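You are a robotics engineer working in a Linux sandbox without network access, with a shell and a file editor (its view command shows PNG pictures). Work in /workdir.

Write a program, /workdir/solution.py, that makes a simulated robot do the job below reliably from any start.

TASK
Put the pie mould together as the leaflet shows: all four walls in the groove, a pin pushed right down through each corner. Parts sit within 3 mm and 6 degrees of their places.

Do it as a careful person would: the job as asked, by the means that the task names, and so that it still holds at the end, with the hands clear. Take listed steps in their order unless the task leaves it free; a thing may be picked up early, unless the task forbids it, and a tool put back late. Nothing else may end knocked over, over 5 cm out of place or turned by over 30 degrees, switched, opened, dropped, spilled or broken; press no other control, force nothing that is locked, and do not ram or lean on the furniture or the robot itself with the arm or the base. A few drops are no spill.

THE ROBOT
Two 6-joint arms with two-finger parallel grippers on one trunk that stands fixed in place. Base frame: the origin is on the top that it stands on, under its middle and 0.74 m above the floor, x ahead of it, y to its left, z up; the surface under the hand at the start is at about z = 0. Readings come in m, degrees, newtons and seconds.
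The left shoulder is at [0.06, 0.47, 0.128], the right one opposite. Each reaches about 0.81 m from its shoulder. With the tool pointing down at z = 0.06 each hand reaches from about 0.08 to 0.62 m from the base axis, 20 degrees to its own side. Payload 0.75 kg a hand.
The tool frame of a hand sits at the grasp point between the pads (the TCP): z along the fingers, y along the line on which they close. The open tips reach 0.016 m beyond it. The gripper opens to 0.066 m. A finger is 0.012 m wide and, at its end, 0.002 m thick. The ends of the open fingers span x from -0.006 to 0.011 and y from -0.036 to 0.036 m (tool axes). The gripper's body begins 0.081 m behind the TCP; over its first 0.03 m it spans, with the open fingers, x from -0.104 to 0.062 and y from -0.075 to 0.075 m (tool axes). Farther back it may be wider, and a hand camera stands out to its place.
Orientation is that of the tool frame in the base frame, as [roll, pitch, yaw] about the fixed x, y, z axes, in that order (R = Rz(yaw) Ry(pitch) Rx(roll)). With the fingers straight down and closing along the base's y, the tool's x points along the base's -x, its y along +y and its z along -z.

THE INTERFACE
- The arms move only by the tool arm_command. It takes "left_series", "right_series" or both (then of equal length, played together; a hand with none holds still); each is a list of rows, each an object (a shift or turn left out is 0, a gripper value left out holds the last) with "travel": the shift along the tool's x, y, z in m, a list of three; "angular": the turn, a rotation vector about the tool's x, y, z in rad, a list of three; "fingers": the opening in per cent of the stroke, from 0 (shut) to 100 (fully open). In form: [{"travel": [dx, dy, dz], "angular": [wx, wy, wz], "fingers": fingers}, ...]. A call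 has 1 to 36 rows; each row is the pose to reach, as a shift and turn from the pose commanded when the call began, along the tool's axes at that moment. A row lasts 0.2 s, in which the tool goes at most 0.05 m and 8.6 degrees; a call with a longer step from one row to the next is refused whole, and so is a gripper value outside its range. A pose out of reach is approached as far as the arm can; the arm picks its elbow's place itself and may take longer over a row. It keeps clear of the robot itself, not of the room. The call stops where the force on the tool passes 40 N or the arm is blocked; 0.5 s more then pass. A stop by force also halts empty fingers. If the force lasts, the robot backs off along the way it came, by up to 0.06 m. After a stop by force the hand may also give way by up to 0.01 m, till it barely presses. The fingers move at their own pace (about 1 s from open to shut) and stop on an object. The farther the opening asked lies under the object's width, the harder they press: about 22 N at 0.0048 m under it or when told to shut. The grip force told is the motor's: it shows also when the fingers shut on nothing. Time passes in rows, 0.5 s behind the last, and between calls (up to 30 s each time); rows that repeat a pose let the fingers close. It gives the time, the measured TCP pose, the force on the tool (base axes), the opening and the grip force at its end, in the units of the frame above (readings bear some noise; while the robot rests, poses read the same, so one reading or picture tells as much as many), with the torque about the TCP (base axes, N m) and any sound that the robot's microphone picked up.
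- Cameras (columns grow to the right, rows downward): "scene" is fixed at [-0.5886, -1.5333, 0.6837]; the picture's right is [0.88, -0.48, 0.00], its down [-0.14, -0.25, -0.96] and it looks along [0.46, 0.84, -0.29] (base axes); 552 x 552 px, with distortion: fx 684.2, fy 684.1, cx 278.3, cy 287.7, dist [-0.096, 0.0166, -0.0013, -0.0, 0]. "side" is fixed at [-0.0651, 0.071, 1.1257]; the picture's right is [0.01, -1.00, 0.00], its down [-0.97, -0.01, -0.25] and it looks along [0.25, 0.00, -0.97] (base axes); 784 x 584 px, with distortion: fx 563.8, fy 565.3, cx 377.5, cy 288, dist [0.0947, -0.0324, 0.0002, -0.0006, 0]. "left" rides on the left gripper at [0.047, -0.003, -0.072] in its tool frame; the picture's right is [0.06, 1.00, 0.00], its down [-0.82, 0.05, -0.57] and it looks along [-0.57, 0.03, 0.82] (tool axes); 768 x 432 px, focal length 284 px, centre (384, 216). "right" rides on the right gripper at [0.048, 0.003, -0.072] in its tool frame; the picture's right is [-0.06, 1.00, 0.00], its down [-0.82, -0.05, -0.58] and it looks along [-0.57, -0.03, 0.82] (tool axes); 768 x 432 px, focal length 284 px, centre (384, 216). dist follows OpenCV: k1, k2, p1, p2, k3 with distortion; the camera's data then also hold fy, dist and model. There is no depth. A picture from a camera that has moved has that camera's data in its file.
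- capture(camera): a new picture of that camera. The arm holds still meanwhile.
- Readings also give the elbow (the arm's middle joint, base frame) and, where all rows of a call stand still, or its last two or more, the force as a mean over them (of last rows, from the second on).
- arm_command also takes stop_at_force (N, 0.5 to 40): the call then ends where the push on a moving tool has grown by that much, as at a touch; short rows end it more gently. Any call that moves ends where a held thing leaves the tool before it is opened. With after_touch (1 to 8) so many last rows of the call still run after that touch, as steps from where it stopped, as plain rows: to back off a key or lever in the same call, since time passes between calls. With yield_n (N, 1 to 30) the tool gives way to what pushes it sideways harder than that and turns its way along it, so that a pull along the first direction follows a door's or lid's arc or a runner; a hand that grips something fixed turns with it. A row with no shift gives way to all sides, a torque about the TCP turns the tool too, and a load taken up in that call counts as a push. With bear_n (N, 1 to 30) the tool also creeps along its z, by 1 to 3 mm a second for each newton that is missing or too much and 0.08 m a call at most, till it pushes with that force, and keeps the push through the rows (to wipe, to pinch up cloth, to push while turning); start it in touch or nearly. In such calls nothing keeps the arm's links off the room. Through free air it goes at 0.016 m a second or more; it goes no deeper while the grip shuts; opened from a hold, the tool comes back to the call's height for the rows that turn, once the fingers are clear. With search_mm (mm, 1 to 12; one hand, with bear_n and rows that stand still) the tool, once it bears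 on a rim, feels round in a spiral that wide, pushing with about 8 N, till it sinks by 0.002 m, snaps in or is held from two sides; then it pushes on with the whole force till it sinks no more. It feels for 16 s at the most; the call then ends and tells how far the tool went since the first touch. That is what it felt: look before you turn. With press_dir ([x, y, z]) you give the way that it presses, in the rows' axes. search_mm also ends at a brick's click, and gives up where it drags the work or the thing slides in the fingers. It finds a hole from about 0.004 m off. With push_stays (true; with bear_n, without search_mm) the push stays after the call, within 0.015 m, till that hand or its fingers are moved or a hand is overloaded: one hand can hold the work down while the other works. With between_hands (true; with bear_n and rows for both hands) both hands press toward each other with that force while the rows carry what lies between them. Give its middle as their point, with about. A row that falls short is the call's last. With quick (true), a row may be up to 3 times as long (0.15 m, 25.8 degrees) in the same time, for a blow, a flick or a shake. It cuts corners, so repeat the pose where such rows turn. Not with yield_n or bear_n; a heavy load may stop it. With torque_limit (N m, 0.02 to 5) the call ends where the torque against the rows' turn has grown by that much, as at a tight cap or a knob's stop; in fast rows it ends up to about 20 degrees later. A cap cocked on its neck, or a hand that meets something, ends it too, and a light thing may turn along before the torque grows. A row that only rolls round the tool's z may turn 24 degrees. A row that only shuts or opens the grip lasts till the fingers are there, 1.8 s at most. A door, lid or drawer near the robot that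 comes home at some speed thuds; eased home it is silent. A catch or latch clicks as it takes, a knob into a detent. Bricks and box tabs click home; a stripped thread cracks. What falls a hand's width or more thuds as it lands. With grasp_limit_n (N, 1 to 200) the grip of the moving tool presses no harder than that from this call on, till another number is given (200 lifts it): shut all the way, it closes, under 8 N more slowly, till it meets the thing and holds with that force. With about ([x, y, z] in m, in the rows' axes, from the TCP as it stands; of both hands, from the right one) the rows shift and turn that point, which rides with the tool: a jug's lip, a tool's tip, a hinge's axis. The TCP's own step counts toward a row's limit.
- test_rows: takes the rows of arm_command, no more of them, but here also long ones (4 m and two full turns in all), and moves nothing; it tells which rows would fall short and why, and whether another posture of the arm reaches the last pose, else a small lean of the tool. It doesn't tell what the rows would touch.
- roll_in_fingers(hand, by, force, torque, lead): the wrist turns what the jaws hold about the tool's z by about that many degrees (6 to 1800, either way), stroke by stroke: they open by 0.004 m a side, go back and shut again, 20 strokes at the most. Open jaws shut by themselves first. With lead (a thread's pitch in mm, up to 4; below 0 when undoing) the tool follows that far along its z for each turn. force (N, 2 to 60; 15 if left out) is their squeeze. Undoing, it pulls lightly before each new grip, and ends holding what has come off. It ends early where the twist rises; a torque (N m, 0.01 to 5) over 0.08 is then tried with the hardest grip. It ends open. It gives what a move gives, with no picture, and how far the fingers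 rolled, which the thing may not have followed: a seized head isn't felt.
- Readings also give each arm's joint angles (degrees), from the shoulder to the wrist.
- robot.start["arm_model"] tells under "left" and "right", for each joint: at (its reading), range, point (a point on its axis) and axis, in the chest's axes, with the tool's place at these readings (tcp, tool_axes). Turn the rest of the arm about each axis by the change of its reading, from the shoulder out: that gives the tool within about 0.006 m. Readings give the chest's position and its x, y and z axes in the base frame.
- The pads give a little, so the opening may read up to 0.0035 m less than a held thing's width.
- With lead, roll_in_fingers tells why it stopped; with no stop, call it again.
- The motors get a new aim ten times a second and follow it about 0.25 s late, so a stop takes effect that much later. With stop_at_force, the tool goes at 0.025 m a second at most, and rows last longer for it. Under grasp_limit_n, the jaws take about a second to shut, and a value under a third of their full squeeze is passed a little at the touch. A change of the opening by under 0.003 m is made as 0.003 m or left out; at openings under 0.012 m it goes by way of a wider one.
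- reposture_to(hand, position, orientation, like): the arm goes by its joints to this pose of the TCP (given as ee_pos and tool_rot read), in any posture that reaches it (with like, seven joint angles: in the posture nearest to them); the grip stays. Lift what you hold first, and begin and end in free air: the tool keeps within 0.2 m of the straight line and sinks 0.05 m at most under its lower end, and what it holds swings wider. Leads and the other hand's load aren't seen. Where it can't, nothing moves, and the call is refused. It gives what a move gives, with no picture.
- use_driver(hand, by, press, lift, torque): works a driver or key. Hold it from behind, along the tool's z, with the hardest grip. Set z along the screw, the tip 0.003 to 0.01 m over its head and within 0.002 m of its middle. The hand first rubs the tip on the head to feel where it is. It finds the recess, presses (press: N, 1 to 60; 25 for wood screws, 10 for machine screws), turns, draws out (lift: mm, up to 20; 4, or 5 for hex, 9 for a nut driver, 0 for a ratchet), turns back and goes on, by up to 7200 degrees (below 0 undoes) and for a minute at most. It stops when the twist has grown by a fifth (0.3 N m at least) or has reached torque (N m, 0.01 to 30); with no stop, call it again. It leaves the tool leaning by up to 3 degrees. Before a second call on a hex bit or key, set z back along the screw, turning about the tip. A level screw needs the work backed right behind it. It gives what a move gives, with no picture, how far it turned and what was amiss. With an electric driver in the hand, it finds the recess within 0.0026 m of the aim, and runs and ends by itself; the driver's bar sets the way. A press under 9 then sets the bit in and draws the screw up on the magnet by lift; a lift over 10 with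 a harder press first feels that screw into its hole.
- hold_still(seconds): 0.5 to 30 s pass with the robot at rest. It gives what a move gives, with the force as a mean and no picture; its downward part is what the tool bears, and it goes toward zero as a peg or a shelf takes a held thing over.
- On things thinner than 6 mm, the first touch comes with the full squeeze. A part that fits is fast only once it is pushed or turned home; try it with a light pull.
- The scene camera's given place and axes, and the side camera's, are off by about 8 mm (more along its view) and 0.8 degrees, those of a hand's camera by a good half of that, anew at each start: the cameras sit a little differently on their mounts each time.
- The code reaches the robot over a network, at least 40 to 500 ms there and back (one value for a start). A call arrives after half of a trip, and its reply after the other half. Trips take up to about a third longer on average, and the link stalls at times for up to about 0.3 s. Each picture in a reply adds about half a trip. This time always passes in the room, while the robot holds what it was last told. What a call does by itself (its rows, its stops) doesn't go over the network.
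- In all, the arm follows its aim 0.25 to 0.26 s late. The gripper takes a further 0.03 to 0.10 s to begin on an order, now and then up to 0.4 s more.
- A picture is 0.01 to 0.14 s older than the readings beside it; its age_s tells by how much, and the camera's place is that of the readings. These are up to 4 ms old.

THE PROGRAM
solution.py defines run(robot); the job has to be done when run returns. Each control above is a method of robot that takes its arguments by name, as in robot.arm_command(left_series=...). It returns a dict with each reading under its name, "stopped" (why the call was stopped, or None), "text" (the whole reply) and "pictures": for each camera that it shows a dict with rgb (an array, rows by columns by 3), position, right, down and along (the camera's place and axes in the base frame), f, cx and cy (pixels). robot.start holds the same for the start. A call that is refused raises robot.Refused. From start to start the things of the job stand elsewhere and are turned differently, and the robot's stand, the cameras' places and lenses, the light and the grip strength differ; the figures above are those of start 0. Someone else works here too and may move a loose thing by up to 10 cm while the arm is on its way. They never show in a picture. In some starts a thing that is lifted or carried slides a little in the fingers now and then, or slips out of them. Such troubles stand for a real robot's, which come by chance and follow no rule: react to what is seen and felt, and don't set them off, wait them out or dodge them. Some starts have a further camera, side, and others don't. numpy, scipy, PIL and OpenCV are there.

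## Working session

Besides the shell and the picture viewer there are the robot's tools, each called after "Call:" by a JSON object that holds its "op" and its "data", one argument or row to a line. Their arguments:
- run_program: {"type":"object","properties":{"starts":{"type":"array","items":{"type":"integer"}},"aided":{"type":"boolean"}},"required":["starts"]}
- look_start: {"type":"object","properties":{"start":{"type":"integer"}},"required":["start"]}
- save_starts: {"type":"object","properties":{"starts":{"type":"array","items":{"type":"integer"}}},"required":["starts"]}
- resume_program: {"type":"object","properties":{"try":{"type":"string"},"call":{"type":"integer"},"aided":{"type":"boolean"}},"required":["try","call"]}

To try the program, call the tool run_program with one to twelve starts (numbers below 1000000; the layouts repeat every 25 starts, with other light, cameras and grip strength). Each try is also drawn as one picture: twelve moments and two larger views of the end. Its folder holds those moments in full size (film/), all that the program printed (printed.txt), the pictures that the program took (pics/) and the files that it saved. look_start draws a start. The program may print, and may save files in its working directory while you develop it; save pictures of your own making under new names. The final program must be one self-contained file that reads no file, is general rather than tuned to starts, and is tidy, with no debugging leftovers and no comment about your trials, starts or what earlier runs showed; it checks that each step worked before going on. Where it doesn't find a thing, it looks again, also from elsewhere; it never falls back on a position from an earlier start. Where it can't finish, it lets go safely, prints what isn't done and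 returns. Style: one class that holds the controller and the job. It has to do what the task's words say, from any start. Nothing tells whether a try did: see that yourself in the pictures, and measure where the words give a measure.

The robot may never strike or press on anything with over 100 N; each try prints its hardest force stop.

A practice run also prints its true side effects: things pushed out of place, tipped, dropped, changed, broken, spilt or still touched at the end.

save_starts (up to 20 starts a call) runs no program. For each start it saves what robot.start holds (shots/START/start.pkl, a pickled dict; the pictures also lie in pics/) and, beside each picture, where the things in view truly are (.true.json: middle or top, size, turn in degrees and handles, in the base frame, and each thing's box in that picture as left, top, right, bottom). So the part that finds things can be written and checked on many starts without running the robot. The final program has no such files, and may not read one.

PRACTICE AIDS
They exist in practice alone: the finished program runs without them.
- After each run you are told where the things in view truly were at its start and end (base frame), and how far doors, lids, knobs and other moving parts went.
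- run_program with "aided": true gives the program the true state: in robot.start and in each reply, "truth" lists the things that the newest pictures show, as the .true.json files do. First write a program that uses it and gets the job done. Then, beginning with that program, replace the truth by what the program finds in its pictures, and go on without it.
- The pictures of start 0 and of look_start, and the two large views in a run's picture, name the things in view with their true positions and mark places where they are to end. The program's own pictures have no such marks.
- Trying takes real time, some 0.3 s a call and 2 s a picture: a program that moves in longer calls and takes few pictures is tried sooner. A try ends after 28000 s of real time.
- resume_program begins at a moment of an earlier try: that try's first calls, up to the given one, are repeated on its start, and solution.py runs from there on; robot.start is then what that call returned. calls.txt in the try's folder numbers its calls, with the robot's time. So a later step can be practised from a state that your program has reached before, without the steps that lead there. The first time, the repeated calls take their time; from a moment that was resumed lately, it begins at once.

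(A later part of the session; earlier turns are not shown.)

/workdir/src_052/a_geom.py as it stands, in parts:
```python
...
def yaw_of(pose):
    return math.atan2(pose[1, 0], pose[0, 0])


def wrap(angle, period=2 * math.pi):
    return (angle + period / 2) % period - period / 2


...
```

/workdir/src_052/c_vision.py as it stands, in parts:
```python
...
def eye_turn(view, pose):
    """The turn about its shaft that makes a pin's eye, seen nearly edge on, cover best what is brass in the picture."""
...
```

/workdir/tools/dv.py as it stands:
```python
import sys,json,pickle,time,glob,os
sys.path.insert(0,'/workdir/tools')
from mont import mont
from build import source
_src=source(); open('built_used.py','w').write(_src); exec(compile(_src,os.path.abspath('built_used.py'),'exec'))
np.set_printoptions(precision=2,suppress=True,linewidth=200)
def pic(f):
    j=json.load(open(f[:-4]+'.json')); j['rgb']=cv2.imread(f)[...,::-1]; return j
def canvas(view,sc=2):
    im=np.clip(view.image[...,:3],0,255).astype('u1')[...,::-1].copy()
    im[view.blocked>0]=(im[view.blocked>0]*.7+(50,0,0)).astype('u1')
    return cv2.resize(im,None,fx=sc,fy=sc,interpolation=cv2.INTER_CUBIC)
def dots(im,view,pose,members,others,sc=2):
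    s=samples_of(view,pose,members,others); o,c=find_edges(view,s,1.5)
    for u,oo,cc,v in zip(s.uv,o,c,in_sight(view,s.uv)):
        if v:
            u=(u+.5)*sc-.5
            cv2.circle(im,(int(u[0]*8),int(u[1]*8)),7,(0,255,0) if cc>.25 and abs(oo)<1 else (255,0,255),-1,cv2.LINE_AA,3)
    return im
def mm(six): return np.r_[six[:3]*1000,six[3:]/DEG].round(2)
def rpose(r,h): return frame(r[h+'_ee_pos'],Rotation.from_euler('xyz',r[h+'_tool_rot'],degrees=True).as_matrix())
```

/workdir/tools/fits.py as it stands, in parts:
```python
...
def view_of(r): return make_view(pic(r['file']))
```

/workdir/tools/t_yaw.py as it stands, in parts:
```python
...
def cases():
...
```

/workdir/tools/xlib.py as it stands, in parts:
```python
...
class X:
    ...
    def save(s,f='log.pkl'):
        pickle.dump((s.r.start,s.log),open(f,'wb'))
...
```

```bash
cd /workdir && cat src/f_plan.py src/g_find.py
```

```text
    # ------------------------------------------------------------ planning

    def obstacles(self, without=()):
        loads = [arm.load for arm in self.arms.values()]
        return ROBOT_PARTS + [(self.pose(name) @ SHAPES[thing.model].lean, SHAPES[thing.model].bounds, 0.0)
                              for name, thing in self.things.items()
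                              if thing.model not in (None, 'fingers', 'mouth') and name not in loads and name not in without]

    def balls(self, hand):
        """The balls of a gripper and of the lower edge of what it holds."""
        arm = self.arms[hand]
        balls = hand_balls(arm.opening)
        if arm.load:
            (low, _, _), (high, _, _) = SHAPES[self.things[arm.load].model].bounds
            points = carry(self.between(hand, arm.load), np.outer(np.linspace(low, high, 9), X))
            balls = np.vstack([balls, np.c_[points, np.full(len(points), 0.025)]])
        return balls

    def travel(self, hand, goal, opening=None):
        """Swing to a pose, over or round whatever is in the way."""
        start, end = backward(hand, self.pose(hand)), backward(hand, goal)
        length = max(norm(self.pose(hand)[:3, 3] - goal[:3, 3]) / 0.022, np.abs(end - start).max() / (6 * DEG))
        shares = np.sin(np.linspace(0, math.pi / 2, int(length * 1.3) + 4)[1:]) ** 2
        plain = np.array([forward(hand, start + share * (end - start)) for share in shares])
        arch = np.sin(shares * math.pi)[:, None] ** 0.6
        inward = (SHOULDERS[hand] - plain[:, :3, 3]) * (1, 1, 0)
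        ways = [(lift, pull) for lift in (0, 0.02, 0.04, 0.07, 0.11) for pull in (0, 0.15, 0.3)]
        routes = np.array([plain] * len(ways))
        for route, (lift, pull) in zip(routes, ways):
            route[:, :3, 3] += arch * (lift * Z + pull * inward)
        costs = (crowding(routes, self.balls(hand), self.obstacles()) + strain(hand, routes)).sum(1) + np.dot(ways, (10, 3))
        return self.follow(hand, [self.joints_for(hand, pose) for pose in routes[costs.argmin()]], opening)

    def park(self, hand):
        """Bring a hand back to its own side, clear of the other's work."""
        if self.miss(hand, RESTS[hand]) > 0.06:
            self.travel(hand, RESTS[hand])

    def awkwardness(self, hand, places, kind, obstacles, hover=None):
        """For places of a part, the cost of holding it there and above: axes for the tilt and the side are added."""
        holds = np.array([[side @ pointing_down(kind.grasp, 0, tilt) for side in (frame(), HALF_TURN)] for tilt in TILTS])
        low = places[..., None, None, :, :] @ holds
        high, balls = frame((hover or kind.hover) * Z) @ low, hand_balls(kind.opening)
        costs = strain(hand, high) + crowding(low, balls, obstacles) + crowding(high, balls, obstacles)
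        return costs + TILTS[:, None] * 0.6, holds

    def choose_grasp(self, hand, part, seat):
        """The tool's pose on a part that suits both where the part is and where it goes."""
        kind, obstacles = KINDS[self.things[part].model], self.obstacles([part])
        here, holds = self.awkwardness(hand, self.pose(part), kind, obstacles, 0.105)
        there, _ = self.awkwardness(hand, self.pose('base') @ seat, kind, obstacles)
        costs = here + there.min(1, keepdims=True)
        return holds[np.unravel_index(costs.argmin(), costs.shape)]

    def site_costs(self, sites):
        """How hard it would be to build the mould with its base at each of these poses."""
        obstacles, costs = self.obstacles(self.family('base')), 0
        for model, kind in KINDS.items():
            seated, _ = self.awkwardness(self.hands[model], sites[:, None] @ np.array(kind.seats), kind, obstacles)
            costs = costs + seated.min((2, 3)).max(1)
        return costs

    def family(self, name):
        return [name] + [other for other, thing in self.things.items() if thing.parent == name and thing.model in KINDS]

    def plan_slide(self):
        """The hand, its pose on the base's lip and the base's way to a better site; None if it lies well enough."""
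        start, obstacles = self.pose('base'), self.obstacles(self.family('base'))
        best, plan = self.site_costs(start[None])[0] - 0.5, None
        if best < 0.5:
            return None
        x, y, yaw = start[0, 3], start[1, 3], yaw_of(start)
        moves = np.array([(to_x - x, to_y - y, swing) for to_x in np.arange(0.1, max(x, 0.2) + 0.01, 0.015)
                          for to_y in np.arange(-0.09, 0.091, 0.015) for swing in np.radians(np.arange(-90, 91, 10))])
        sites = np.array([level(x + dx, y + dy, 0, yaw + swing) for dx, dy, swing in moves])
        rim = oblong(106, 51, 7, 0, step=20)[:, :3]
        rim = np.c_[np.vstack([rim, np.array([(a * 106, b * 51, 7) for a in (1, -1) for b in (1, -1)]) * MM]), np.full(len(rim) + 4, 0.016)]
        costs = self.site_costs(sites) + 3 * crowding(sites, rim, obstacles) + 3 * norm(moves[:, :2], axis=1) + 0.3 * np.abs(moves[:, 2])
        shares, allowed = np.linspace(0, 1, 37), crowding(start, rim, obstacles)
        lips = np.array([side @ pointing_down((0, -0.0435, 0.021), facing) for side in (frame(), HALF_TURN) for facing in (0, math.pi)])
        for index in np.argsort(costs)[:60]:
            dx, dy, swing = moves[index]
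            for bow, timing in [(bow, timing) for bow in (0, 0.03, 0.06) for timing in (1, 0.5, 2)]:
                way = np.array([level(x + s * dx + bow * math.sin(s * math.pi), y + s * dy, 0, yaw + swing * s ** timing) for s in shares])
                cost = costs[index] + 3 * max(crowding(way, rim, obstacles).max() - allowed, 0) + 3 * bow
                for hand in [hand for hand in HANDS if cost < best and not self.arms[hand].load]:
                    held = way[:, None] @ lips
                    effort = (strain(hand, frame(0.03 * Z) @ held) + crowding(held, hand_balls(0.01), obstacles)).max(0)
                    if cost + 0.5 * effort.min() < best:
                        best, plan = cost + 0.5 * effort.min(), (hand, lips[effort.argmin()], way)
        return plan

    # ------------------------------------------------------------ finding things

    def stock(self, station):
        """The walls that are fitted together with a rack; parts in other stations may lean, and are measured apart."""
        return self.family(station)[1:] if station.endswith('rack') else []

    def contents(self, station):
        """The shapes that make up a station, with their poses in it; a store not seen before is taken to be full."""
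        if station in self.things:
            return [(self.things[name].model, self.between(station, name)) for name in self.family(station)]
        return [(station, frame())] + [(model, slot) for model, kind in KINDS.items() if kind.store == station for slot in kind.slots]

    def search(self, view, station, known, xs, ys, yaws=np.radians(np.arange(0, 180, 7.5))):
        """The best fit of a station to a view, anywhere on a grid that the known stations leave free; or None."""
        camera, slope = self.pose(view.camera), self.sensitivity(view.camera, None)
        others = [(model, self.between(view.camera, name) @ within) for name in known for model, within in self.contents(name)]
        others += [(self.things[arm.load].model, self.between(view.camera, arm.load)) for arm in self.arms.values() if arm.load]
        tilt = math.sqrt(np.trace(slope[3:5] @ self.cover @ slope[3:5].T) / 2) / DEG
        cells, results = np.array([(x, y, 0) for x in xs for y in ys]), []
        for name in known:
            cells = cells[(np.abs(carry(inv(self.pose(name)), cells)) > SHAPES[name].bounds[1] + 0.02).any(1)]
        for place, colour in likely_places(view, camera, station, cells, yaws, 4):
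            if colour > 0.35:
                ray = inv(place)[:3] @ camera[:, 3]
                height = np.r_[0, 0, 1, place[1, 3], -place[0, 3], 0] @ slope
                depth = np.r_[ray / ray[2], 0, 0, 0] * math.sqrt(height @ self.cover @ height)
                cover = np.diag(spread((10, 10, 0.5), (tilt, tilt, 5)) ** 2) + np.outer(depth, depth)
                result = fit(view, inv(camera) @ place, self.contents(station), others, cover)
                seen = camera @ result.pose
                foot = camera[:3, 3] + (seen - camera)[:3, 3] * camera[2, 3] / (camera - seen)[2, 3]
                result.place, result.merit = level(*foot[:2], 0, yaw_of(seen)), colour + result.match
                results += [result] if result.match > 0.33 and result.seen > 40 else []
        return max(results, key=lambda result: result.merit, default=None)

    def put_on_table(self, station, place):
        """Enter a station at a place, the same way round as before, or for the first time with all its parts."""
        if station in self.things:
            place = max((place, place @ HALF_TURN), key=lambda pose: np.trace(pose[:2, :2].T @ self.pose(station)[:2, :2]))
        parts = [] if station in self.things else self.contents(station)[1:]
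        self.attach(station, None, place, STATION_ERROR, station)
        for number, (model, slot) in enumerate(parts):
            part = f'{model} {number + 1}'
            self.attach(part, station, slot, KINDS[model].play, model)
            self.things[part].slot = slot

    def views(self):
        """Views of the table: from the side camera, where there is one, and then from ever more lookouts of the hands."""
        for number, (hand, lookout) in enumerate(LOOKOUTS * 2):
            if number % 4 == 0 and 'side' in self.robot.start['pictures']:
                yield self.look('side')
            self.park(OTHER[hand])
            self.travel(hand, lookout, None if self.arms[hand].load else STROKE)
            yield self.look(hand)

    def find(self, stations, cameras=()):
        """Look until these stations are found and these cameras have been used; be less choosy with each view."""
        missing, unused, best = list(stations), {camera + ' camera' for camera in cameras}, {}
        for hand in HANDS:
            self.park(hand)
        for count, view in enumerate(self.views()):
            known = [name for name in STATIONS if name in self.things and name not in missing]
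            for name in known:
                self.observe(view, name, self.stock(name), 0.45)
            found = {name: self.search(view, name, known, np.arange(-0.1, 0.44, 0.01), np.arange(-0.5, 0.5, 0.01)) for name in missing}
            for name in sorted(filter(found.get, found), key=lambda name: -found[name].merit):
                place, least = found[name].place, max(1.3 - 0.05 * count, 0.88)
                if name in self.things and norm((self.pose(name) - place)[:2, 3]) < 0.012:
                    least -= 0.3
                if found[name].merit > least and all(norm((self.pose(other) - place)[:2, 3]) > 0.07 for other in known):
                    self.put_on_table(name, place)
                    if self.observe(view, name, self.stock(name)).good:
                        missing.remove(name)
                        known.append(name)
            leaflet = self.search(view, 'leaflet', [], np.arange(0.3, 0.6, 0.01), np.arange(-0.35, 0.35, 0.01),
                                  np.radians(np.arange(-130, -49, 4))) if cameras else None
            if leaflet and leaflet.merit > best.get('leaflet', 0.9):
                best['leaflet'] = leaflet.merit
                self.attach('leaflet', None, leaflet.place, np.zeros(6), 'leaflet')
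            unused.discard(view.camera)
            if not missing and not unused:
                return
        raise RuntimeError('not found: ' + ', '.join(missing))

    def locate(self, view, station):
        """Observe a station on arriving over it. It may have been moved meanwhile: then find it anew and start over."""
        before, group = self.pose(station), self.stock(station)
        steps = np.arange(-0.12, 0.125, 0.008)
        found = self.search(view, station, [name for name in STATIONS if name != station], before[0, 3] + steps, before[1, 3] + steps)
        rival = found.match - 0.08 if found and found.merit > 1.15 and norm((found.place - before)[:2, 3]) > 0.015 else 0
        result = self.observe(view, station, group, max(0.28, rival), [] if station == 'base' else [(frame(), SHOVE)])
        if result.good or result.seen < 12 and not rival:
            return
        if found and found.merit > 1.1:
            self.put_on_table(station, found.place)
            if self.observe(view, station, group).good:
                if norm((self.pose(station) - before)[:2, 3]) < 0.015:
                    return
                raise RuntimeError(f'the {station} has been moved')
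        self.mislaid.add(station)
        raise RuntimeError(f'the {station} is not where it was')
```

```bash
cd /workdir && cat src/c_vision.py; cat tools/xl5.py tools/inj.py tools/inject.json tools/devsol.py
```

```text
# ---------------------------------------------------------------- fitting shapes to pictures

EDGE_TRUST = 1.5


def make_view(picture):
    """A picture made ready for measuring: undistorted, with a plane for yellowness, the dark arms and fingers masked."""
    rgb, f = np.ascontiguousarray(picture['rgb'][..., :3], np.uint8), picture['f']
    focal, centre = np.array([f, picture.get('fy', f)]), np.array([picture['cx'], picture['cy']]) - 0.5
    if picture.get('dist') is not None:
        matrix = np.array([[focal[0], 0, centre[0]], [0, focal[1], centre[1]], [0, 0, 1]])
        rgb = cv2.undistort(rgb, matrix, np.array(picture['dist'], float))
    image = cv2.GaussianBlur(rgb.astype(np.float32), (0, 0), 0.6)
    peak = image.max(2)
    dark = (peak < 0.33 * np.percentile(peak, 80)).astype(np.uint8)
    _, patch, sizes, _ = cv2.connectedComponentsWithStats(cv2.morphologyEx(dark, cv2.MORPH_OPEN, np.ones((13, 13), np.uint8)))
    bulk = ((sizes[patch, cv2.CC_STAT_AREA] > 2500) & (patch > 0)).astype(np.uint8)
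    dark &= cv2.dilate(bulk, np.ones((21, 21), np.uint8))
    image = np.dstack([image, 70 * np.log((image[..., 1] + 14) / (image[..., 2] + 14))])
    dark &= 1 - cv2.dilate((image[..., 3] > 95).astype(np.uint8), np.ones((11, 11), np.uint8))
    axes = Rotation.from_matrix(np.array([picture['right'], picture['down'], picture['along']], float).T).as_matrix()
    return SimpleNamespace(image=image, focal=focal, centre=centre, pose=frame(picture['position'], axes), maps=None,
                           blocked=cv2.dilate(dark, np.ones((5, 5), np.uint8)))


def pixels(view, points):
    return points[..., :2] / np.maximum(points[..., 2:], 1e-3) * view.focal + view.centre


def sample(image, uv):
    uv = uv.astype(np.float32)
    return cv2.remap(image, uv[..., 0], uv[..., 1], cv2.INTER_LINEAR, borderMode=cv2.BORDER_REPLICATE)


def in_sight(view, uv, margin=3):
    height, width = view.blocked.shape
    inside = ((uv > margin) & (uv < (width - 1 - margin, height - 1 - margin))).all(-1)
    at = np.clip(np.rint(uv), 0, (width - 1, height - 1)).astype(int)
    return inside & (view.blocked[at[..., 1], at[..., 0]] == 0)


def hidden(points, scene):
    """Which points (camera frame) lie behind a box of the scene, a list of (name, pose in the camera frame)."""
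    result = np.zeros(len(points), bool)
    for name, pose in scene:
        boxes, back = SHAPES[name].boxes, inv(pose)
        way = points @ back[:3, :3].T + 1e-12
        reach = (boxes[None] - back[:3, 3]) / way[:, None, None]
        enter, leave = reach.min(2).max(2), reach.max(2).min(2)
        result |= ((enter < leave) & (leave > 0) & (enter < 1 - 0.7 * MM / norm(points, axis=1)[:, None])).any(1)
    return result


def samples_of(view, pose, members, others):
    """The unhidden edge samples of members, a list of (name, pose within pose), and how they move with pose."""
    placed = [(name, pose @ within) for name, within in members]
    rows = []
    for name, at in placed:
        row = outline(SHAPES[name], inv(at)[:3, 3])
        rows.append(np.c_[carry(at, row[:, :3]), row[:, 3:6] @ at[:3, :3].T, row[:, 6:9] @ at[:3, :3].T, row[:, 9:]])
    rows = np.vstack(rows)
    rows = rows[(rows[:, 2] > 0.02) & (np.abs(pixels(view, rows[:, :3]) - view.centre) < view.centre + 40).all(1)]
    rows = rows[~hidden(rows[:, :3], placed + others)]
    points = rows[:, :3]
    lens = (np.eye(3)[:2] - (points[:, :2] / points[:, 2:])[..., None] * Z) * view.focal[:, None] / points[:, 2:, None]
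    along, inward = np.einsum('nkc,nc->nk', lens, rows[:, 3:6]), np.einsum('nkc,nc->nk', lens, rows[:, 6:9])
    length = norm(along, axis=1) + 1e-9
    normal = along[:, ::-1] * (1, -1) / length[:, None]
    normal *= np.where((normal * inward).sum(1) < 0, -1, 1)[:, None]
    shift = lens @ pose[:3, :3]
    return SimpleNamespace(uv=pixels(view, points), normal=normal, kind=rows[:, 9].astype(int),
                           weight=rows[:, 10] * np.clip(length * MM, 0.1, 1.0),
                           slope=np.concatenate([shift, np.cross(carry(inv(pose), points)[:, None], shift)], 2))


def contrast(step, kind):
    """How much a colour step across an edge (samples, places, planes) looks like that kind of edge."""
    signed = np.einsum('npc,nc->np', step, CHANNELS[np.minimum(kind, BRASS)])
    return np.where((kind == ANY)[:, None], norm(step[..., :3], axis=2) * 0.6, signed)


def find_edges(view, found, reach):
    """For each sample the offset along its normal to the likeliest edge, and that edge's clearness from 0 to 1."""
    if not len(found.uv):
        return np.zeros(0), np.zeros(0)
    places = np.arange(-reach - 1.5, reach + 1.51, 0.5)
    line = found.uv[:, None] + places[None, :, None] * found.normal[:, None]
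    along = found.normal[:, None, ::-1] * (1, -1)
    profile = (sample(view.image, line - along) + sample(view.image, line) + sample(view.image, line + along)) / 3
    response, places = contrast(profile[:, 2:] - profile[:, :-2], found.kind), places[1:-1]
    before, middle, after = response[:, :-2], response[:, 1:-1], response[:, 2:]
    clear = np.where((middle >= before) & (middle > after) & in_sight(view, line[:, 2:-2]),
                     np.clip((middle - 2) / (np.abs(middle) + 6), 0, 1), 0)
    best = (clear * np.exp(-(places[1:-1] / reach) ** 2)).argmax(1)
    a, b, c = (values[np.arange(len(best)), best] for values in (before, middle, after))
    offset = places[1:-1][best] + 0.5 * np.clip(0.5 * (a - c) / np.minimum(a - 2 * b + c, -1e-6), -0.5, 0.5)
    return offset, clear[np.arange(len(best)), best]


def edge_maps(view):
    """Half-size maps of how near each kind of edge lies, for 12 directions and three degrees of blur."""
    if view.maps is None:
        free = (1 - view.blocked).astype(np.float32)
        slopes = [[cv2.Sobel(view.image @ channel, -1, dx, 1 - dx, scale=1 / 8) * free for dx in (1, 0)]
                  for channel in CHANNELS]
        maps = np.array([[cv2.dilate(gx * math.cos(a) + gy * math.sin(a), np.ones((2, 2), np.uint8), anchor=(0, 0))[::2, ::2]
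                          for a in np.arange(12) * math.pi / 6] for gx, gy in slopes])
        maps = np.clip((maps - 2) / (np.abs(maps) + 8), 0, 1)
        either = maps[:BRASS].max(0)
        maps = np.array([*maps, np.maximum(either, np.roll(either, 6, 0))])
        maps = (maps * 255).astype(np.uint8).reshape(60, *maps.shape[2:])
        view.maps = [np.array([np.maximum(cv2.blur(cv2.dilate(m, np.ones((size, size), np.uint8)), (size, size)),
                                          view.blocked[::2, ::2] * 70) for m in maps]) for size in (5, 3, 1)]
    return view.maps


def rough_guesses(view, found, root, count):
    """The best few distinct motions, in units of the prior, from a random search over it."""
    random = np.random.default_rng(0)
    pick = random.random(len(found.uv)) * len(found.uv) < 260
    slope, weight = found.slope[pick] @ root, found.weight[pick]
    flat = slope.reshape(-1, 6)
    layer = found.kind[pick] * 12 + np.rint(np.arctan2(*found.normal[pick].T[::-1]) * 6 / math.pi).astype(int) % 12
    power, modes = np.linalg.eigh(flat.T @ flat / len(flat))
    swarm = random.normal(size=(5000, 6))
    swarm[0] = 0
    for blur, jitter in ((0, 4.0), (0, 2.5), (1, 1.5), (1, 1.0), (2, 0.0)):
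        maps = edge_maps(view)[blur]
        limit = np.array(maps.shape[:0:-1]) - 1
        at = np.clip(np.rint((found.uv[pick] + np.tensordot(swarm, slope, (1, 2))) / 2 - 0.25), 0, limit).astype(np.int32)
        inside = ((at > 0) & (at < limit)).all(2)
        score = np.where(inside, maps[layer, at[..., 1], at[..., 0]], 70) @ weight / 255 - 0.7 * (swarm ** 2).sum(1)
        swarm = swarm[np.argsort(-score)[:80]]
        if jitter:
            step = np.minimum(jitter / np.sqrt(np.maximum(power, 1e-9)), 0.5)
            swarm = np.r_[swarm, np.repeat(swarm, 20, 0) + (random.normal(size=(1600, 6)) * step) @ modes.T * 0.7]
    chosen = []
    for guess in swarm:
        if len(chosen) < count and all(np.sqrt(np.mean((flat @ (guess - other)) ** 2)) > 1.5 for other in chosen):
            chosen.append(guess)
    return chosen


def polish(view, pose, members, others, root, x, reaches):
    """Robust least squares on the distances between sampled and seen edges."""
    for reach in reaches:
        found = samples_of(view, pose @ motion(root @ x), members, others)
        offset, clear = find_edges(view, found, reach)
        rows, step = np.einsum('nkp,nk->np', found.slope, found.normal) @ root, 0 * x
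        for _ in range(6):
            trust = clear * found.weight / (1 + ((offset - rows @ step) / (0.3 * reach)) ** 2) * EDGE_TRUST / reach
            firmness = rows.T @ (rows * trust[:, None]) + np.eye(6)
            step = np.linalg.solve(firmness, rows.T @ (trust * offset) - x)
        x = x + step
    visible = found.weight * in_sight(view, found.uv)
    seen = visible.sum()
    match = (visible * clear * np.exp(-((offset - rows @ step) / 1.1) ** 2)).sum() / max(seen, 1e-6)
    return SimpleNamespace(x=x, pose=pose @ motion(root @ x), cover=root @ inv(firmness) @ root.T, seen=seen, match=match,
                           score=(match - 0.25) * seen - 1.5 * x @ x)


def fit(view, pose, members, others, cover):
    """Where a rigid group lies that is expected at pose (camera frame), give or take a motion of covariance cover."""
    root = np.linalg.cholesky(cover + 1e-12 * np.eye(6))
    found = samples_of(view, pose, members, others)
    starts = [np.zeros(6)] + (rough_guesses(view, found, root, 3) if len(found.uv) else [])
    best = max((polish(view, pose, members, others, root, x, (4, 3, 2)) for x in starts), key=lambda result: result.score)
    return polish(view, pose, members, others, root, best.x, (2, 1.5, 1.5))


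def pin_swing(view, pose):
    """The turn about its eye that takes a pin's point to where the shaft is seen to end; None if that is unclear.

    The shaft mirrors its surroundings, so it is told only by differing from the plain ground on both its sides."""
    def swing(angle):
        return frame(PIN_EYE * MM * Z) @ frame(rotation=turn(Y * angle)) @ frame(-PIN_EYE * MM * Z)

    point, collar = pixels(view, carry(pose, np.outer((PIN_POINT, PIN_SHAFT), Z) * MM))
    along, steps = (point - collar) / norm(point - collar), np.arange(-28.0, 37.0)
    strip = sample(view.image, point + steps[:, None, None] * along + np.arange(-6, 7)[:, None] * along[::-1] * (1, -1))
    strip = cv2.blur(np.dstack([42 * np.log(strip[..., :3].mean(2) + 14), strip[..., 3]]), (1, 3))
    sides = np.array([strip[:, :2].mean(1), strip[:, -2:].mean(1)])[:, :, None]
    ridge = norm(strip[:, 4:9] - np.clip(strip[:, 4:9], sides.min(0), sides.max(0)), axis=2).mean(1)
    evidence = np.log(np.clip(ridge / 3.5, 1 / math.e, math.e)).cumsum()
    end = evidence.argmax()
    if evidence[end] - evidence[np.clip((end - 8, end + 8), 0, len(steps) - 1)].max() < 3.5:
        return None
    rate = (pixels(view, carry(pose @ swing(DEG), PIN_POINT * MM * Z)) - point) @ along / DEG
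    return swing((steps[end] - 4.5) / rate)


def eye_turn(view, pose):
    """The turn about its shaft that makes a pin's eye, seen nearly edge on, cover best what is brass in the picture."""
    around, turns = circle(0 * Z, 1, ANY, count=48)[:, :3], np.radians(np.arange(-16, 17))
    core = np.r_[PIN_EYE * MM * Z + (EYE_RADIUS - 2) * around[:, [0, 2, 1]], (PIN_SHAFT + 1.5) * MM * Z + 3 * around[::4]]
    grid = pixels(view, carry(pose, core)).mean(0) + np.dstack(np.meshgrid(np.arange(-20, 20, 0.5), np.arange(-40, 40, 0.5)))
    colours, scores = sample(view.image, grid), []
    brass = np.clip(np.maximum(*(plane - np.median(plane) for plane in (colours[..., 1] - colours[..., 2], colours[..., 3]))), 10, 60)
    for angle in turns:
        points = carry(pose @ level(0, 0, 0, angle), core)
        gaps = norm(grid[6:-6, 6:-6, None] - pixels(view, points), axis=3) - 2 * MM * view.focal[0] / points[:, 2]
        scores.append(cv2.matchTemplate(brass, np.clip(0.25 - gaps.min(2) / 2, 0, 1).astype(np.float32), cv2.TM_CCOEFF_NORMED).max())
    return turns[np.argmax(scores)]


def threaded(view, mouth):
    """Whether brass crosses the rim of a mouth on the hand's side only: a pin that stands in front of it crosses both."""
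    rim = pixels(view, carry(mouth, circle(0 * Z, (KNUCKLE_RADIUS + MOUTH_RADIUS) / 2, ANY, count=48)[:, :3]))
    yellow = sample(view.image, rim[None])[0, :, 3]
    yellow = np.min([np.roll(yellow, step) for step in (-1, 0, 1)], 0) - np.median(yellow)
    upper = rim[:, 1] < rim[:, 1].mean()
    return yellow[upper].max() < min(19, yellow[~upper].max() - 6)


# ---------------------------------------------------------------- searching the table

def colour_map(view, wooden):
    """From -1 to 1: how much each pixel looks like wood (or else like steel or paper) rather than the red table."""
    logs = np.log(cv2.blur(view.image, (3, 3))[..., :3] + 8)
    thing = np.clip((logs[..., 1] - logs[..., 0] + 0.5) / 0.12, -1, 1)
    warmth = logs[..., 0] - logs[..., 2]
    hue = np.clip((warmth - 0.3 if wooden else 0.44 - warmth) / 0.12, -1, 1)
    return np.minimum(thing, 0.45 + 0.55 * hue) * (1 - view.blocked)


def likely_places(view, camera, model, cells, yaws, count):
    """The level poses, best first with their scores, at which a shape's colour fills its outline and ends there."""
    (_, _, low), (half_x, half_y, high) = SHAPES[model].bounds
    z = max((low + high) / 2, high - 0.02)
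    inside = np.array([(a * (half_x - 0.01), b * (half_y - 0.01), z) for a in np.linspace(-1, 1, 7) for b in (-1, -0.33, 0.33, 1)])
    ring = oblong(half_x / MM + 16, half_y / MM + 16, z / MM, 0, step=(half_x + half_y) / MM / 7)[:, :3]
    points = carry(SHAPES[model].lean, np.vstack([inside, ring]))
    weights = np.r_[np.full(len(inside), 0.55 / len(inside)), np.full(len(ring), -0.45 / len(ring))]
    colours, back = colour_map(view, model not in ('base', 'leaflet')), inv(camera)
    centres, scores = carry(back, cells).astype(np.float32), []
    for yaw in yaws:
        uv = pixels(view, centres[:, None] + (points @ (back[:3, :3] @ turn(Z * yaw)).T).astype(np.float32)).astype(np.float32)
        scores.append(cv2.remap(colours, uv[..., 0], uv[..., 1], cv2.INTER_NEAREST) @ weights)
    scores, places = np.array(scores), []
    for _ in range(count):
        i, j = np.unravel_index(scores.argmax(), scores.shape)
        places.append((level(*cells[j], yaws[i]), scores[i, j]))
        scores[np.ix_(np.abs(wrap(yaws - yaws[i], math.pi)) < 25 * DEG, norm(cells - cells[j], axis=1) < 0.03)] = -1
    return places
from dv import *
from lay import things as lay_things
def put_stations(s,L,sig=.3):
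    t=lay_things(L)
    for n,k in (('base','mould base'),('narrow rack',)*2,('wide rack',)*2,('pin block',)*2):
        if k in t: p=level(*t[k][0]['centre'][:2],0,t[k][0]['yaw']*DEG)
        else:
            w={'pin block':'corner pin','wide rack':'long mould wall','narrow rack':'short mould wall'}[k]
            q=np.array([x['centre'][:2] for x in t[w]]); p=level(*q.mean(0),0,t[w][0]['yaw']*DEG)
        s.attach(n,None,p,STATION_ERROR*sig,n)
    for m,k in KINDS.items():
        for i,slot in enumerate(k.slots): s.attach(f'{m} {i}',k.store,slot,k.play,m)
    if 'leaflet' in t and 'leaflet' in SHAPES:
        x=t['leaflet'][0]; s.attach('leaflet',None,level(*x['centre'][:2],0,x['yaw']*DEG),STATION_ERROR*.1,'leaflet')
    s.hands={m:'left' if s.pose(k.store)[1,3]>0 else 'right' for m,k in KINDS.items()}
class Fake:
    def __init__(s,i): s.start=pickle.load(open(f'/workdir/shots/{i}/start.pkl','rb'))
class Counted:
    def __init__(s,r): s.r=r; s.calls=0; s.start=r.start; s.Refused=r.Refused; s.last=None
    def __getattr__(s,k):
        f=getattr(s.r,k)
        def g(**a): s.calls+=1; s.last=f(**a); return s.last
        return g
class Dev(MouldJob):
    n=0; quiet=False; step=''
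    def __init__(s,robot): MouldJob.__init__(s,Counted(robot) if hasattr(robot,'Refused') else robot)
    def command(s,*a,**k):
        r=MouldJob.command(s,*a,**k)
        q=s.arms[a[0]].q; s.elbow=max(getattr(s,'elbow',(0,)),(round(abs(SHOULDERS[a[0]][1]+.3*math.sin(q[1])*math.sin(q[0])),3),s.step,s.robot.calls))
        if 'leant' in s.robot.last['text']: s.log('LEANT',[l for l in s.robot.last['text'].split('\n') if 'leant' in l])
        if not r:
            t=s.robot.last['text']; s.log(f'HALT #{s.robot.calls}',s.robot.last['stopped'],[l[:400] for l in t.split('\n') if 'reach' in l])
        return r
    def observe(s,view,name,group=(),least=.33,mishaps=()):
        before=s.between(view.camera,name); t=time.time()
        slope=s.sensitivity(view.camera,name); rec=dict(cam=view.camera,at=view.pose[:3,3],name=name,pose=before,cover=slope@s.cover@slope.T+np.diag(spread(.1,.04)**2),step=s.step,parent=s.things[name].parent,
            members=[(s.things[m].model,s.between(name,m)) for m in (name,*group)],others=[(t_.model,s.between(view.camera,o)) for o,t_ in s.things.items() if t_.model and o!=name and o not in group])
        s.depth=getattr(s,'depth',0)+1; r=MouldJob.observe(s,view,name,group,least,mishaps); s.depth-=1
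        if s.depth: s.log('  MISHAP',name); return r
        rec.update(match=r.match,result=r.pose,n=getattr(view,'n',s.n+1)); pickle.dump(rec,open('fits.pkl','ab'))
        if not hasattr(view,'im'): s.n+=1; view.im=canvas(view); view.n=s.n
        members=[(s.things[m].model,s.between(name,m)) for m in (name,*group)]
        others=[(t_.model,s.between(view.camera,o)) for o,t_ in s.things.items() if t_.model and o!=name and o not in group]
        dots(view.im,view,r.pose,members,others); cv2.imwrite(f'o{view.n:03d}.jpg',view.im)
        s.log(f'  o{view.n} {view.camera[0]} {name} m {r.match:.2f} n {r.seen:.0f} |x| {norm(r.x):.1f} d',mm(six_of(inv(before)@r.pose)).round(1),'' if r.good else 'BAD')
        return r
    def log(s,*a): print(*a,file=open('log.txt','a'))
    def follow(s,hand,path,*a,**k):
        r=MouldJob.follow(s,hand,path,*a,**k); A=s.arms[hand]; P=forward(hand,A.q); G=forward(hand,path[-1])
        s.log(f'    f {hand[0]} {len(path)} err',mm(np.r_[carry(P,Z*.08)-carry(G,Z*.08),turn_vector(P[:3,:3]@G[:3,:3].T)]).round(1),A.force,A.width,f'z {P[2,3]:.3f} e {A.q[2]/DEG:.0f}','' if r else 'STOP')
        return r
    def grip(s,hand,*a,**k):
        MouldJob.grip(s,hand,*a,**k); s.log('   grip',hand[0],a,s.arms[hand].width,s.arms[hand].force)
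    def trim(s,h,goal,point,*a,**k):
        r=MouldJob.trim(s,h,goal,point,*a,**k); P=s.pose(h)
        s.log('   trim',mm(np.r_[carry(P,point)-carry(goal,point),turn_vector(P[:3,:3]@goal[:3,:3].T)]).round(1)); return r
    def inspect(s,hand,station,parts=(),*a,**k):
        r=MouldJob.inspect(s,hand,station,parts,*a,**k)
        for p in parts if station=='base' else ():
            s.log('REL',p,min((mm(s.offset(p,seat)).round(1) for seat in KINDS[s.things[p].model].seats),key=lambda e:norm(e[:2])))
        return r
    def enter_pin(s,hand,pin,seat):
        r=MouldJob.enter_pin(s,hand,pin,seat); s.log('ENTER',r,(s.between(pin,'mouth')[:3,3]*1000).round(1) if 'mouth' in s.things else ''); return r
    def measure_pin(s,hand,*b):
        pin=s.arms[hand].load; a=s.between(hand,pin); MouldJob.measure_pin(s,hand,*b); s.log('SWING',mm(six_of(inv(a)@s.between(hand,pin))).round(1))
    def search(s,view,station,*a,**k):
        r=MouldJob.search(s,view,station,*a,**k)
        s.log('  search',view.camera[0],station,r and f'merit {r.merit:.2f} m {r.match:.2f} n {r.seen:.0f} at {(r.place[:2,3]*1000).round()} {yaw_of(r.place)/DEG:.0f}'); return r
    def attempt(s,step,*a):
        def g(*a):
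            try: step(*a)
            except Exception as e:
                s.log('!! SETBACK',e,f'#{s.robot.calls}'); s.truth('')
                if not isinstance(e,RuntimeError): import traceback; s.log(traceback.format_exc())
                raise
        return MouldJob.attempt(s,step if step==s.back_off else g,*a)
    def truth(s,name,c='side'):
        t=[(x['name'][:5],x['centre'],x['yaw'],x['tilt']) for x in s.robot.capture(camera=c).get('truth',[]) if name in x['name']] if 'truth' in s.robot.start else None; s.log('truth',name,t); return t
    def tilts(s):
        if 'truth' in s.robot.start:
            b=s.pose('base')[:2,3]
            s.log('TILTS',[(x['name'][:5],x['centre'],x['tilt']) for x in s.robot.capture(camera='side').get('truth',[]) if 'wall' in x['name'] and norm(x['centre'][:2]-b)<.12])
def _trace(n):
    f=getattr(MouldJob,n)
    def g(s,*a,**k):
        if n in('put_back','lay_down') and not s.arms[a[0]].load: return
        s.step=n; s.log('>>',n,*[x for x in a if isinstance(x,(str,list))],f'#{s.robot.calls}'); r=f(s,*a,**k)
        if n in ('seat_wall','straighten','oversee'): s.tilts()
        return r
    setattr(Dev,n,g)
for _n in ('slide_base','fetch','seat_wall','seat_pin','straighten','put_back','oversee','find','lay_down','check_pin','draw'): _trace(_n)
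from xl5 import *
PLAN=json.load(open('/workdir/tools/inject.json'))
class Inj(Dev):
    def __init__(s,robot):
        Dev.__init__(s,robot); s.todo=list(PLAN.get(os.getcwd().split('start')[-1],[]))
        if s.due('noside'): s.robot.start=dict(s.robot.start,pictures={k:v for k,v in s.robot.start['pictures'].items() if k!='side'})
    def due(s,k):
        if k in s.todo: s.todo.remove(k); s.log('INJECT',k); return True
    def fumble(s,hand):
        A=s.arms[hand]; load,A.load=A.load,None
        s.grip(hand,.02); s.rise(hand,.05); s.grip(hand,0); A.load=load; s.grip(hand,0)
    def lower(s,hand,*a,**k):
        Dev.lower(s,hand,*a,**k)
        if s.step in('seat_wall','seat_pin') and s.due('fumble '+s.arms[hand].load): s.fumble(hand)
    def check_pin(s,hand,pin):
        Dev.check_pin(s,hand,pin)
        if s.due('redo '+pin): del s.seated[pin]; s.lose(pin); raise RuntimeError('injected')
    def install(s,model,seat):
        if s.hands and 'quit' in s.todo:
            h=s.hands[model]
            if not s.arms[h].load: s.fetch(h,model+' 2',seat)
            raise RuntimeError('quit')
        Dev.install(s,model,seat)
    def put_back(s,hand):
        if s.arms[hand].load and s.due('noput'): raise RuntimeError('noput')
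        Dev.put_back(s,hand)
    def seat_pin(s,hand,pin,seat):
        if s.due('back '+pin): s.put_back(hand); return
        Dev.seat_pin(s,hand,pin,seat)
{"136":["back pin 1","back pin 4"],"144":["back pin 2","back pin 4"],"150":["noside"],"155":["noside"]}
import sys; sys.path.insert(0,'/workdir/tools')
from inj import *
def run(robot):
    s=Inj(robot)
    try: s.run()
    except SystemExit as e: print('EXIT',e); s.truth('','scene')
    s.truth('')
    s.log('ELBOW',s.elbow[0],*(s.elbow[1:] if s.elbow[0]>.65 else ()))
```

```bash
cd /workdir && ls tools | tr '\n' ' '; echo; cat tools/t_yaw.py; echo ------; ls -t tools/t_yaw*; cat $(ls -t tools/t_yaw* | head -1); cat tools/fits.py tools/summ.py
```

```text
__pycache__ build.py built.py built_used.py crop.py devsol.py dv.py exp1.py exp2.py fits.py held.py hz.py inj.py inject.json lay.py lean.pkl lean2.pkl log.sh m1.py m2.py m3.py meas.py mont.py pins.pkl pins.py pins2.pkl rel.py seg.sh sub.py summ.py t1.py t10.py t11.py t12.py t13.py t14.py t15.py t16.py t17.py t18.py t19.py t2.py t20.py t21.py t3.py t30.py t31.py t4.py t40.py t41.py t42.py t43.py t44.py t45.py t5.py t50.py t51.py t52.py t53.py t54.py t55.py t56.py t6.py t7.py t8.py t9.py t_grasp.py t_grasp2.py t_grasp3.py t_len.py t_m1.py t_m2.py t_shove.py t_yaw.py t_yaw2.py t_yaw3.py t_yaw4.py x10.py x6.py x7.py x8.py x9.py xl2.py xl3.py xl4.py xl5.py xlib.py 
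from fits import *
import os
def cases():
    out=[]
    for d in sorted(glob.glob('/workdir/runs/0[34]*')):
        run=d.split('/')[-1]
        if int(run[:3])<36 or not os.path.exists(d+'/fits.pkl'): continue
        L=[l for l in open(d+'/log.txt') if l.startswith('truth')]
        if not L or '[' not in L[-1]: continue
        T=eval(L[-1][L[-1].index('['):]); b=[t for t in T if t[0]=='mould']
        if not b: continue
        last={}
        for r in load(run):
            if r['step']=='check_pin' and r['name'].startswith('pin ') and r['name']!='pin block' and r['parent']=='base': last[r['name']]=r
        for r in last.values():
            v=view_of(r); p=(v.pose@r['pose'])[:2,3]
            t=min((t for t in T if t[0]=='corne'),key=lambda t:norm(p-t[1][:2]))
            if norm(p-t[1][:2])>.035 or abs(t[1][2]-.058)>.002: continue
            r['true']=(t[2]-b[0][2]+90)%180-90; r['base']=[q for m,q in r['others'] if m=='base'][0]; out.append(r)
    return out
if __name__=='__main__':
    C=cases(); pickle.dump(C,open('/workdir/view/yaw.pkl','wb'))
    A=np.array([(r['true'],wrap(yaw_of(inv(r['base'])@r['result']),math.pi)/DEG,r['match']) for r in C])
    print(len(A),np.std(A[:,0]),np.std(A[:,0]-A[:,1]))
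    for r,a in zip(C,A):
        if abs(a[0])>=3 or abs(a[0]-a[1])>2.5: print(r['run'],r['name'],r['n'],a.round(2))
------
tools/t_yaw4.py
tools/t_yaw3.py
tools/t_yaw2.py
tools/t_yaw.py
from fits import *
C=pickle.load(open('/workdir/view/yaw.pkl','rb')); K=pickle.load(open('/workdir/view/yawK.pkl','rb'))
true=np.array([r['true'] for r in C]); meas=np.array([wrap(yaw_of(inv(r['base'])@r['result']),math.pi)/DEG for r in C])
def go(name,f,grow=0,soft=2,show=False):
    out=[];D=[]
    for im,M,turns in K:
        y=f(im).astype('f4'); s=np.array([cv2.matchTemplate(y,np.clip(.5-(m-grow)/soft,0,1).astype('f4'),cv2.TM_CCOEFF_NORMED).max() for m in M])
        out.append((turns[s.argmax()]/DEG,s.max())); D.append(cv2.cvtColor(((y-y.min())/(y.max()-y.min())*255).astype('u1'),cv2.COLOR_GRAY2BGR))
    out=np.array(out); e=meas+out[:,0]-true
    print(name,grow,soft,'std',e.std().round(2),'worst',np.sort(np.abs(e))[-4:].round(1),'corr',out[:,1].min().round(2),np.median(out[:,1]).round(2),(meas+out[:,0])[np.abs(true)>=3])
    if show: o=np.argsort(-np.abs(e))[:30]; mont([D[i] for i in o],15,'/workdir/view/a.png',1,[f'{e[i]:.0f}' for i in o])
def gb(im,lo,hi): y=im[...,1]-im[...,2]; return np.clip(y-np.median(y),lo,hi)
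def both(im,lo=5,hi=40): 
    y=np.maximum(im[...,1]-im[...,2]-np.median(im[...,1]-im[...,2]),im[...,3]-np.median(im[...,3])); return np.clip(y,lo,hi)
def closed(y,k=17): return cv2.morphologyEx(y.astype('f4'),cv2.MORPH_CLOSE,np.ones((k,1),'u1'))
for g in (0,-.5,.5):
  go('gb 5 40',lambda im:gb(im,5,40),g); go('gb 10 60',lambda im:gb(im,10,60),g); go('both',both,g,show=g==0); go('both 10 60',lambda im:both(im,10,60),g)
from dv import *
def load(run):
    recs=[]; f=open(f'/workdir/runs/{run}/fits.pkl','rb')
    while True:
        try: recs.append(pickle.load(f))
        except EOFError: break
    pics={}
    for j in glob.glob(f'/workdir/runs/{run}/pics/*.json'):
        if 'true' in j: continue
        d=json.load(open(j)); pics[j[:-5]+'.png']=np.array(d['position'])
    for r in recs:
        r['run']=run; r['file']=min((k for k in pics if r['cam'].split()[0] in k.split('/')[-1]),key=lambda k:norm(pics[k]-r['at']))
    return recs
def view_of(r): return make_view(pic(r['file']))
import sys,glob,re,math
import numpy as np
def check(T):
    b=[t for t in T if t[0]=='mould']
    if not b: return 'no base'
    c,a=np.array(b[0][1]),math.radians(b[0][2]); R=np.array([[math.cos(a),math.sin(a),0],[-math.sin(a),math.cos(a),0],[0,0,1]]); out={}; bad=[]
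    for n,p,y,t in T:
        nom={'short':(92,0,44),'long ':(0,37,44),'corne':(92,37,58)}.get(n)
        if nom:
            q=R@(np.array(p)-c*(1,1,0))*1000; e=np.linalg.norm(np.abs(q)-nom); dy=abs((y-b[0][2]-(90 if n=='short' else 0)+90)%180-90)
            out.setdefault(n,[]).append((e,dy,t))
            if e>2.9 or dy>5 or t>2: bad.append(f'{n}{q.round().astype(int)} yaw{dy:.0f} tilt{t}')
    n=sum(map(len,out.values())); m=np.max(sum(out.values(),[]),0)
    return ('OK' if not bad and n==8 else f'FAIL n{n} {bad[:3]}')+f' {m[0]:.1f}/{m[1]:.0f}/{m[2]:.0f}'
if __name__=='__main__':
  for d in sorted(glob.glob(f'/workdir/runs/{sys.argv[1]}*'),key=lambda d:int(d.split('start')[1])):
    L=open(d+'/log.txt').read().split('\n'); step=''; ev=[]
    for l in L:
        if l.startswith('>>'): step=l[3:]
        if l.startswith('!!'): ev.append(f'[{step}: {l[11:]}]')
    c=lambda k:sum(l.startswith('>> '+k) for l in L); k=lambda k:sum(k in l for l in L)
    T=[l for l in L if l.startswith('truth')][-1]; T=eval(T[T.index('['):]) if '[' in T else []
    print(d.split('start')[1],check(T),'slide',c('slide_base'),'str',c('straighten'),'back',c('put_back'),'BAD',k('BAD'),'mis',k('MISHAP'),'halt',k('HALT'),'noent',k('ENTER False'),'leant',k('LEANT'),*[l[6:] for l in L if l.startswith('ELBOW')],*[e[:90] for e in ev[:5]])
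```

```bash
cd /workdir/tools && sed -i "s#runs/0\[34\]\*#runs/0[3-9]*#" t_yaw.py && cat > t_yaw5.py <<'E'
from t_yaw import *
C=cases(); pickle.dump(C,open('/workdir/view/yaw.pkl','wb'))
A=[]
for r in C:
    v=view_of(r); e=wrap(yaw_of(inv(r['base'])@r['result']),math.pi)/DEG
    A.append((r['true'],e,e+eye_turn(v,r['result'])/DEG))
A=np.array(A); np.save('/workdir/view/yawA.npy',A)
print(len(A),'true std',A[:,0].std().round(2),'hist',np.bincount(np.abs(A[:,0]).astype(int)))
for w in (0,.3,.5,.7,1): print(w,(A[:,1]*(1-w)+A[:,2]*w-A[:,0]).std().round(2))
for r,a in zip(C,A):
    if np.abs(a).max()>=4: print(r['run'],r['name'],r['n'],a.round(1))
E
python t_yaw5.py
```

```text
141 true std 1.28 hist [65 57 14  3  0  0  1  0  1]
0 1.4
0.3 1.13
0.5 1.07
0.7 1.14
1 1.43
042_start118 pin 4 126 [1.  2.1 4.1]
045_start116 pin 1 94 [0.  2.6 4.6]
047_start124 pin 3 152 [-8.  -2.3 -7.3]
047_start126 pin 2 191 [3.  2.2 4.2]
052_start149 pin 2 133 [6.  5.5 5.5]
052_start154 pin 3 153 [ 0.  -0.8  4.2]
```

```bash
cd /workdir && cat > tools/t_m3.py <<'E'
import glob,re,numpy as np
rows={}
for d in sorted(glob.glob('/workdir/runs/0[45]*/log.txt')):
    step=None
    for l in open(d):
        if l.startswith('>>'): step=l.split(); k=0
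        m=re.match(r'  o(\d+) \w (short wall|long wall|pin) \d m ([\d.]+) n (\d+)',l)
        if m and step and step[1]=='fetch':
            k+=1
            if k<=2: rows.setdefault(m[2],[]).append((float(m[3]),int(m[4]),d.split('/')[-2],m[1]))
for k,v in rows.items():
    v.sort(); print(k,len(v),np.percentile([x[0] for x in v],[2,5,10,50]).round(2)); print('  ',[x for x in v if .26<x[0]<.44][:24])
E
python tools/t_m3.py; grep -l "slipped" runs/*/log.txt runs/*/printed.txt | cut -d/ -f2 | sort -u | tr '\n' ' '; ls -d runs/0[3-5]* | wc -l
```

```text
short wall 252 [0.15 0.19 0.36 0.6 ]
   [(0.31, 96, '040_start96', '33'), (0.35, 77, '040_start96', '23'), (0.36, 91, '040_start96', '28'), (0.36, 91, '040_start96', '38'), (0.37, 95, '040_start96', '18'), (0.38, 91, '040_start96', '43'), (0.38, 108, '042_start112', '23'), (0.39, 73, '040_start96', '48'), (0.39, 107, '046_start112', '20'), (0.41, 84, '042_start120', '11'), (0.41, 107, '046_start112', '11'), (0.43, 111, '042_start112', '14')]
long wall 264 [0.18 0.2  0.27 0.71]
   [(0.27, 172, '052_start147', '84'), (0.28, 172, '052_start147', '59'), (0.3, 173, '052_start147', '54'), (0.31, 173, '052_start147', '79'), (0.4, 173, '052_start147', '49'), (0.4, 174, '052_start147', '87'), (0.41, 166, '052_start147', '83'), (0.41, 169, '052_start147', '70'), (0.41, 171, '052_start147', '62'), (0.41, 173, '052_start147', '53'), (0.41, 173, '052_start147', '74'), (0.42, 173, '052_start147', '58'), (0.42, 173, '052_start147', '78'), (0.42, 174, '052_start147', '66')]
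pin 488 [0.08 0.14 0.36 0.49]
   [(0.27, 61, '050_start146', '118'), (0.28, 60, '050_start146', '122'), (0.3, 53, '045_start116', '107'), (0.3, 53, '045_start116', '115'), (0.31, 52, '046_start112', '140'), (0.31, 65, '043_start112', '48'), (0.31, 73, '043_start112', '37'), (0.32, 62, '050_start136', '104'), (0.34, 58, '052_start136', '119'), (0.34, 78, '050_start136', '105'), (0.35, 62, '042_start118', '68'), (0.35, 62, '052_start136', '145'), (0.36, 61, '042_start120', '80'), (0.36, 61, '043_start112', '14'), (0.36, 61, '043_start112', '40'), (0.36, 63, '043_start112', '21'), (0.36, 64, '042_start112', '62'), (0.36, 78, '052_start136', '120'), (0.37, 55, '050_start136', '68'), (0.37, 56, '046_start112', '105'), (0.37, 57, '046_start112', '123'), (0.37, 61, '050_start136', '120'), (0.37, 61, '050_start136', '90'), (0.37, 61, '052_start136', '71')]
021_start57 021_start58 025_start60 026_start60 027_start64 028_start67 028_start70 031_start60 031_start71 032_start70 036_start79 038_start88 038_start89 038_start90 039_start89 039_start92 040_start103 040_start105 040_start96 042_start112 042_start116 042_start118 043_start112 045_start116 047_start125 049_start135 049_start146 050_start146 052_start147 052_start153 123
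```

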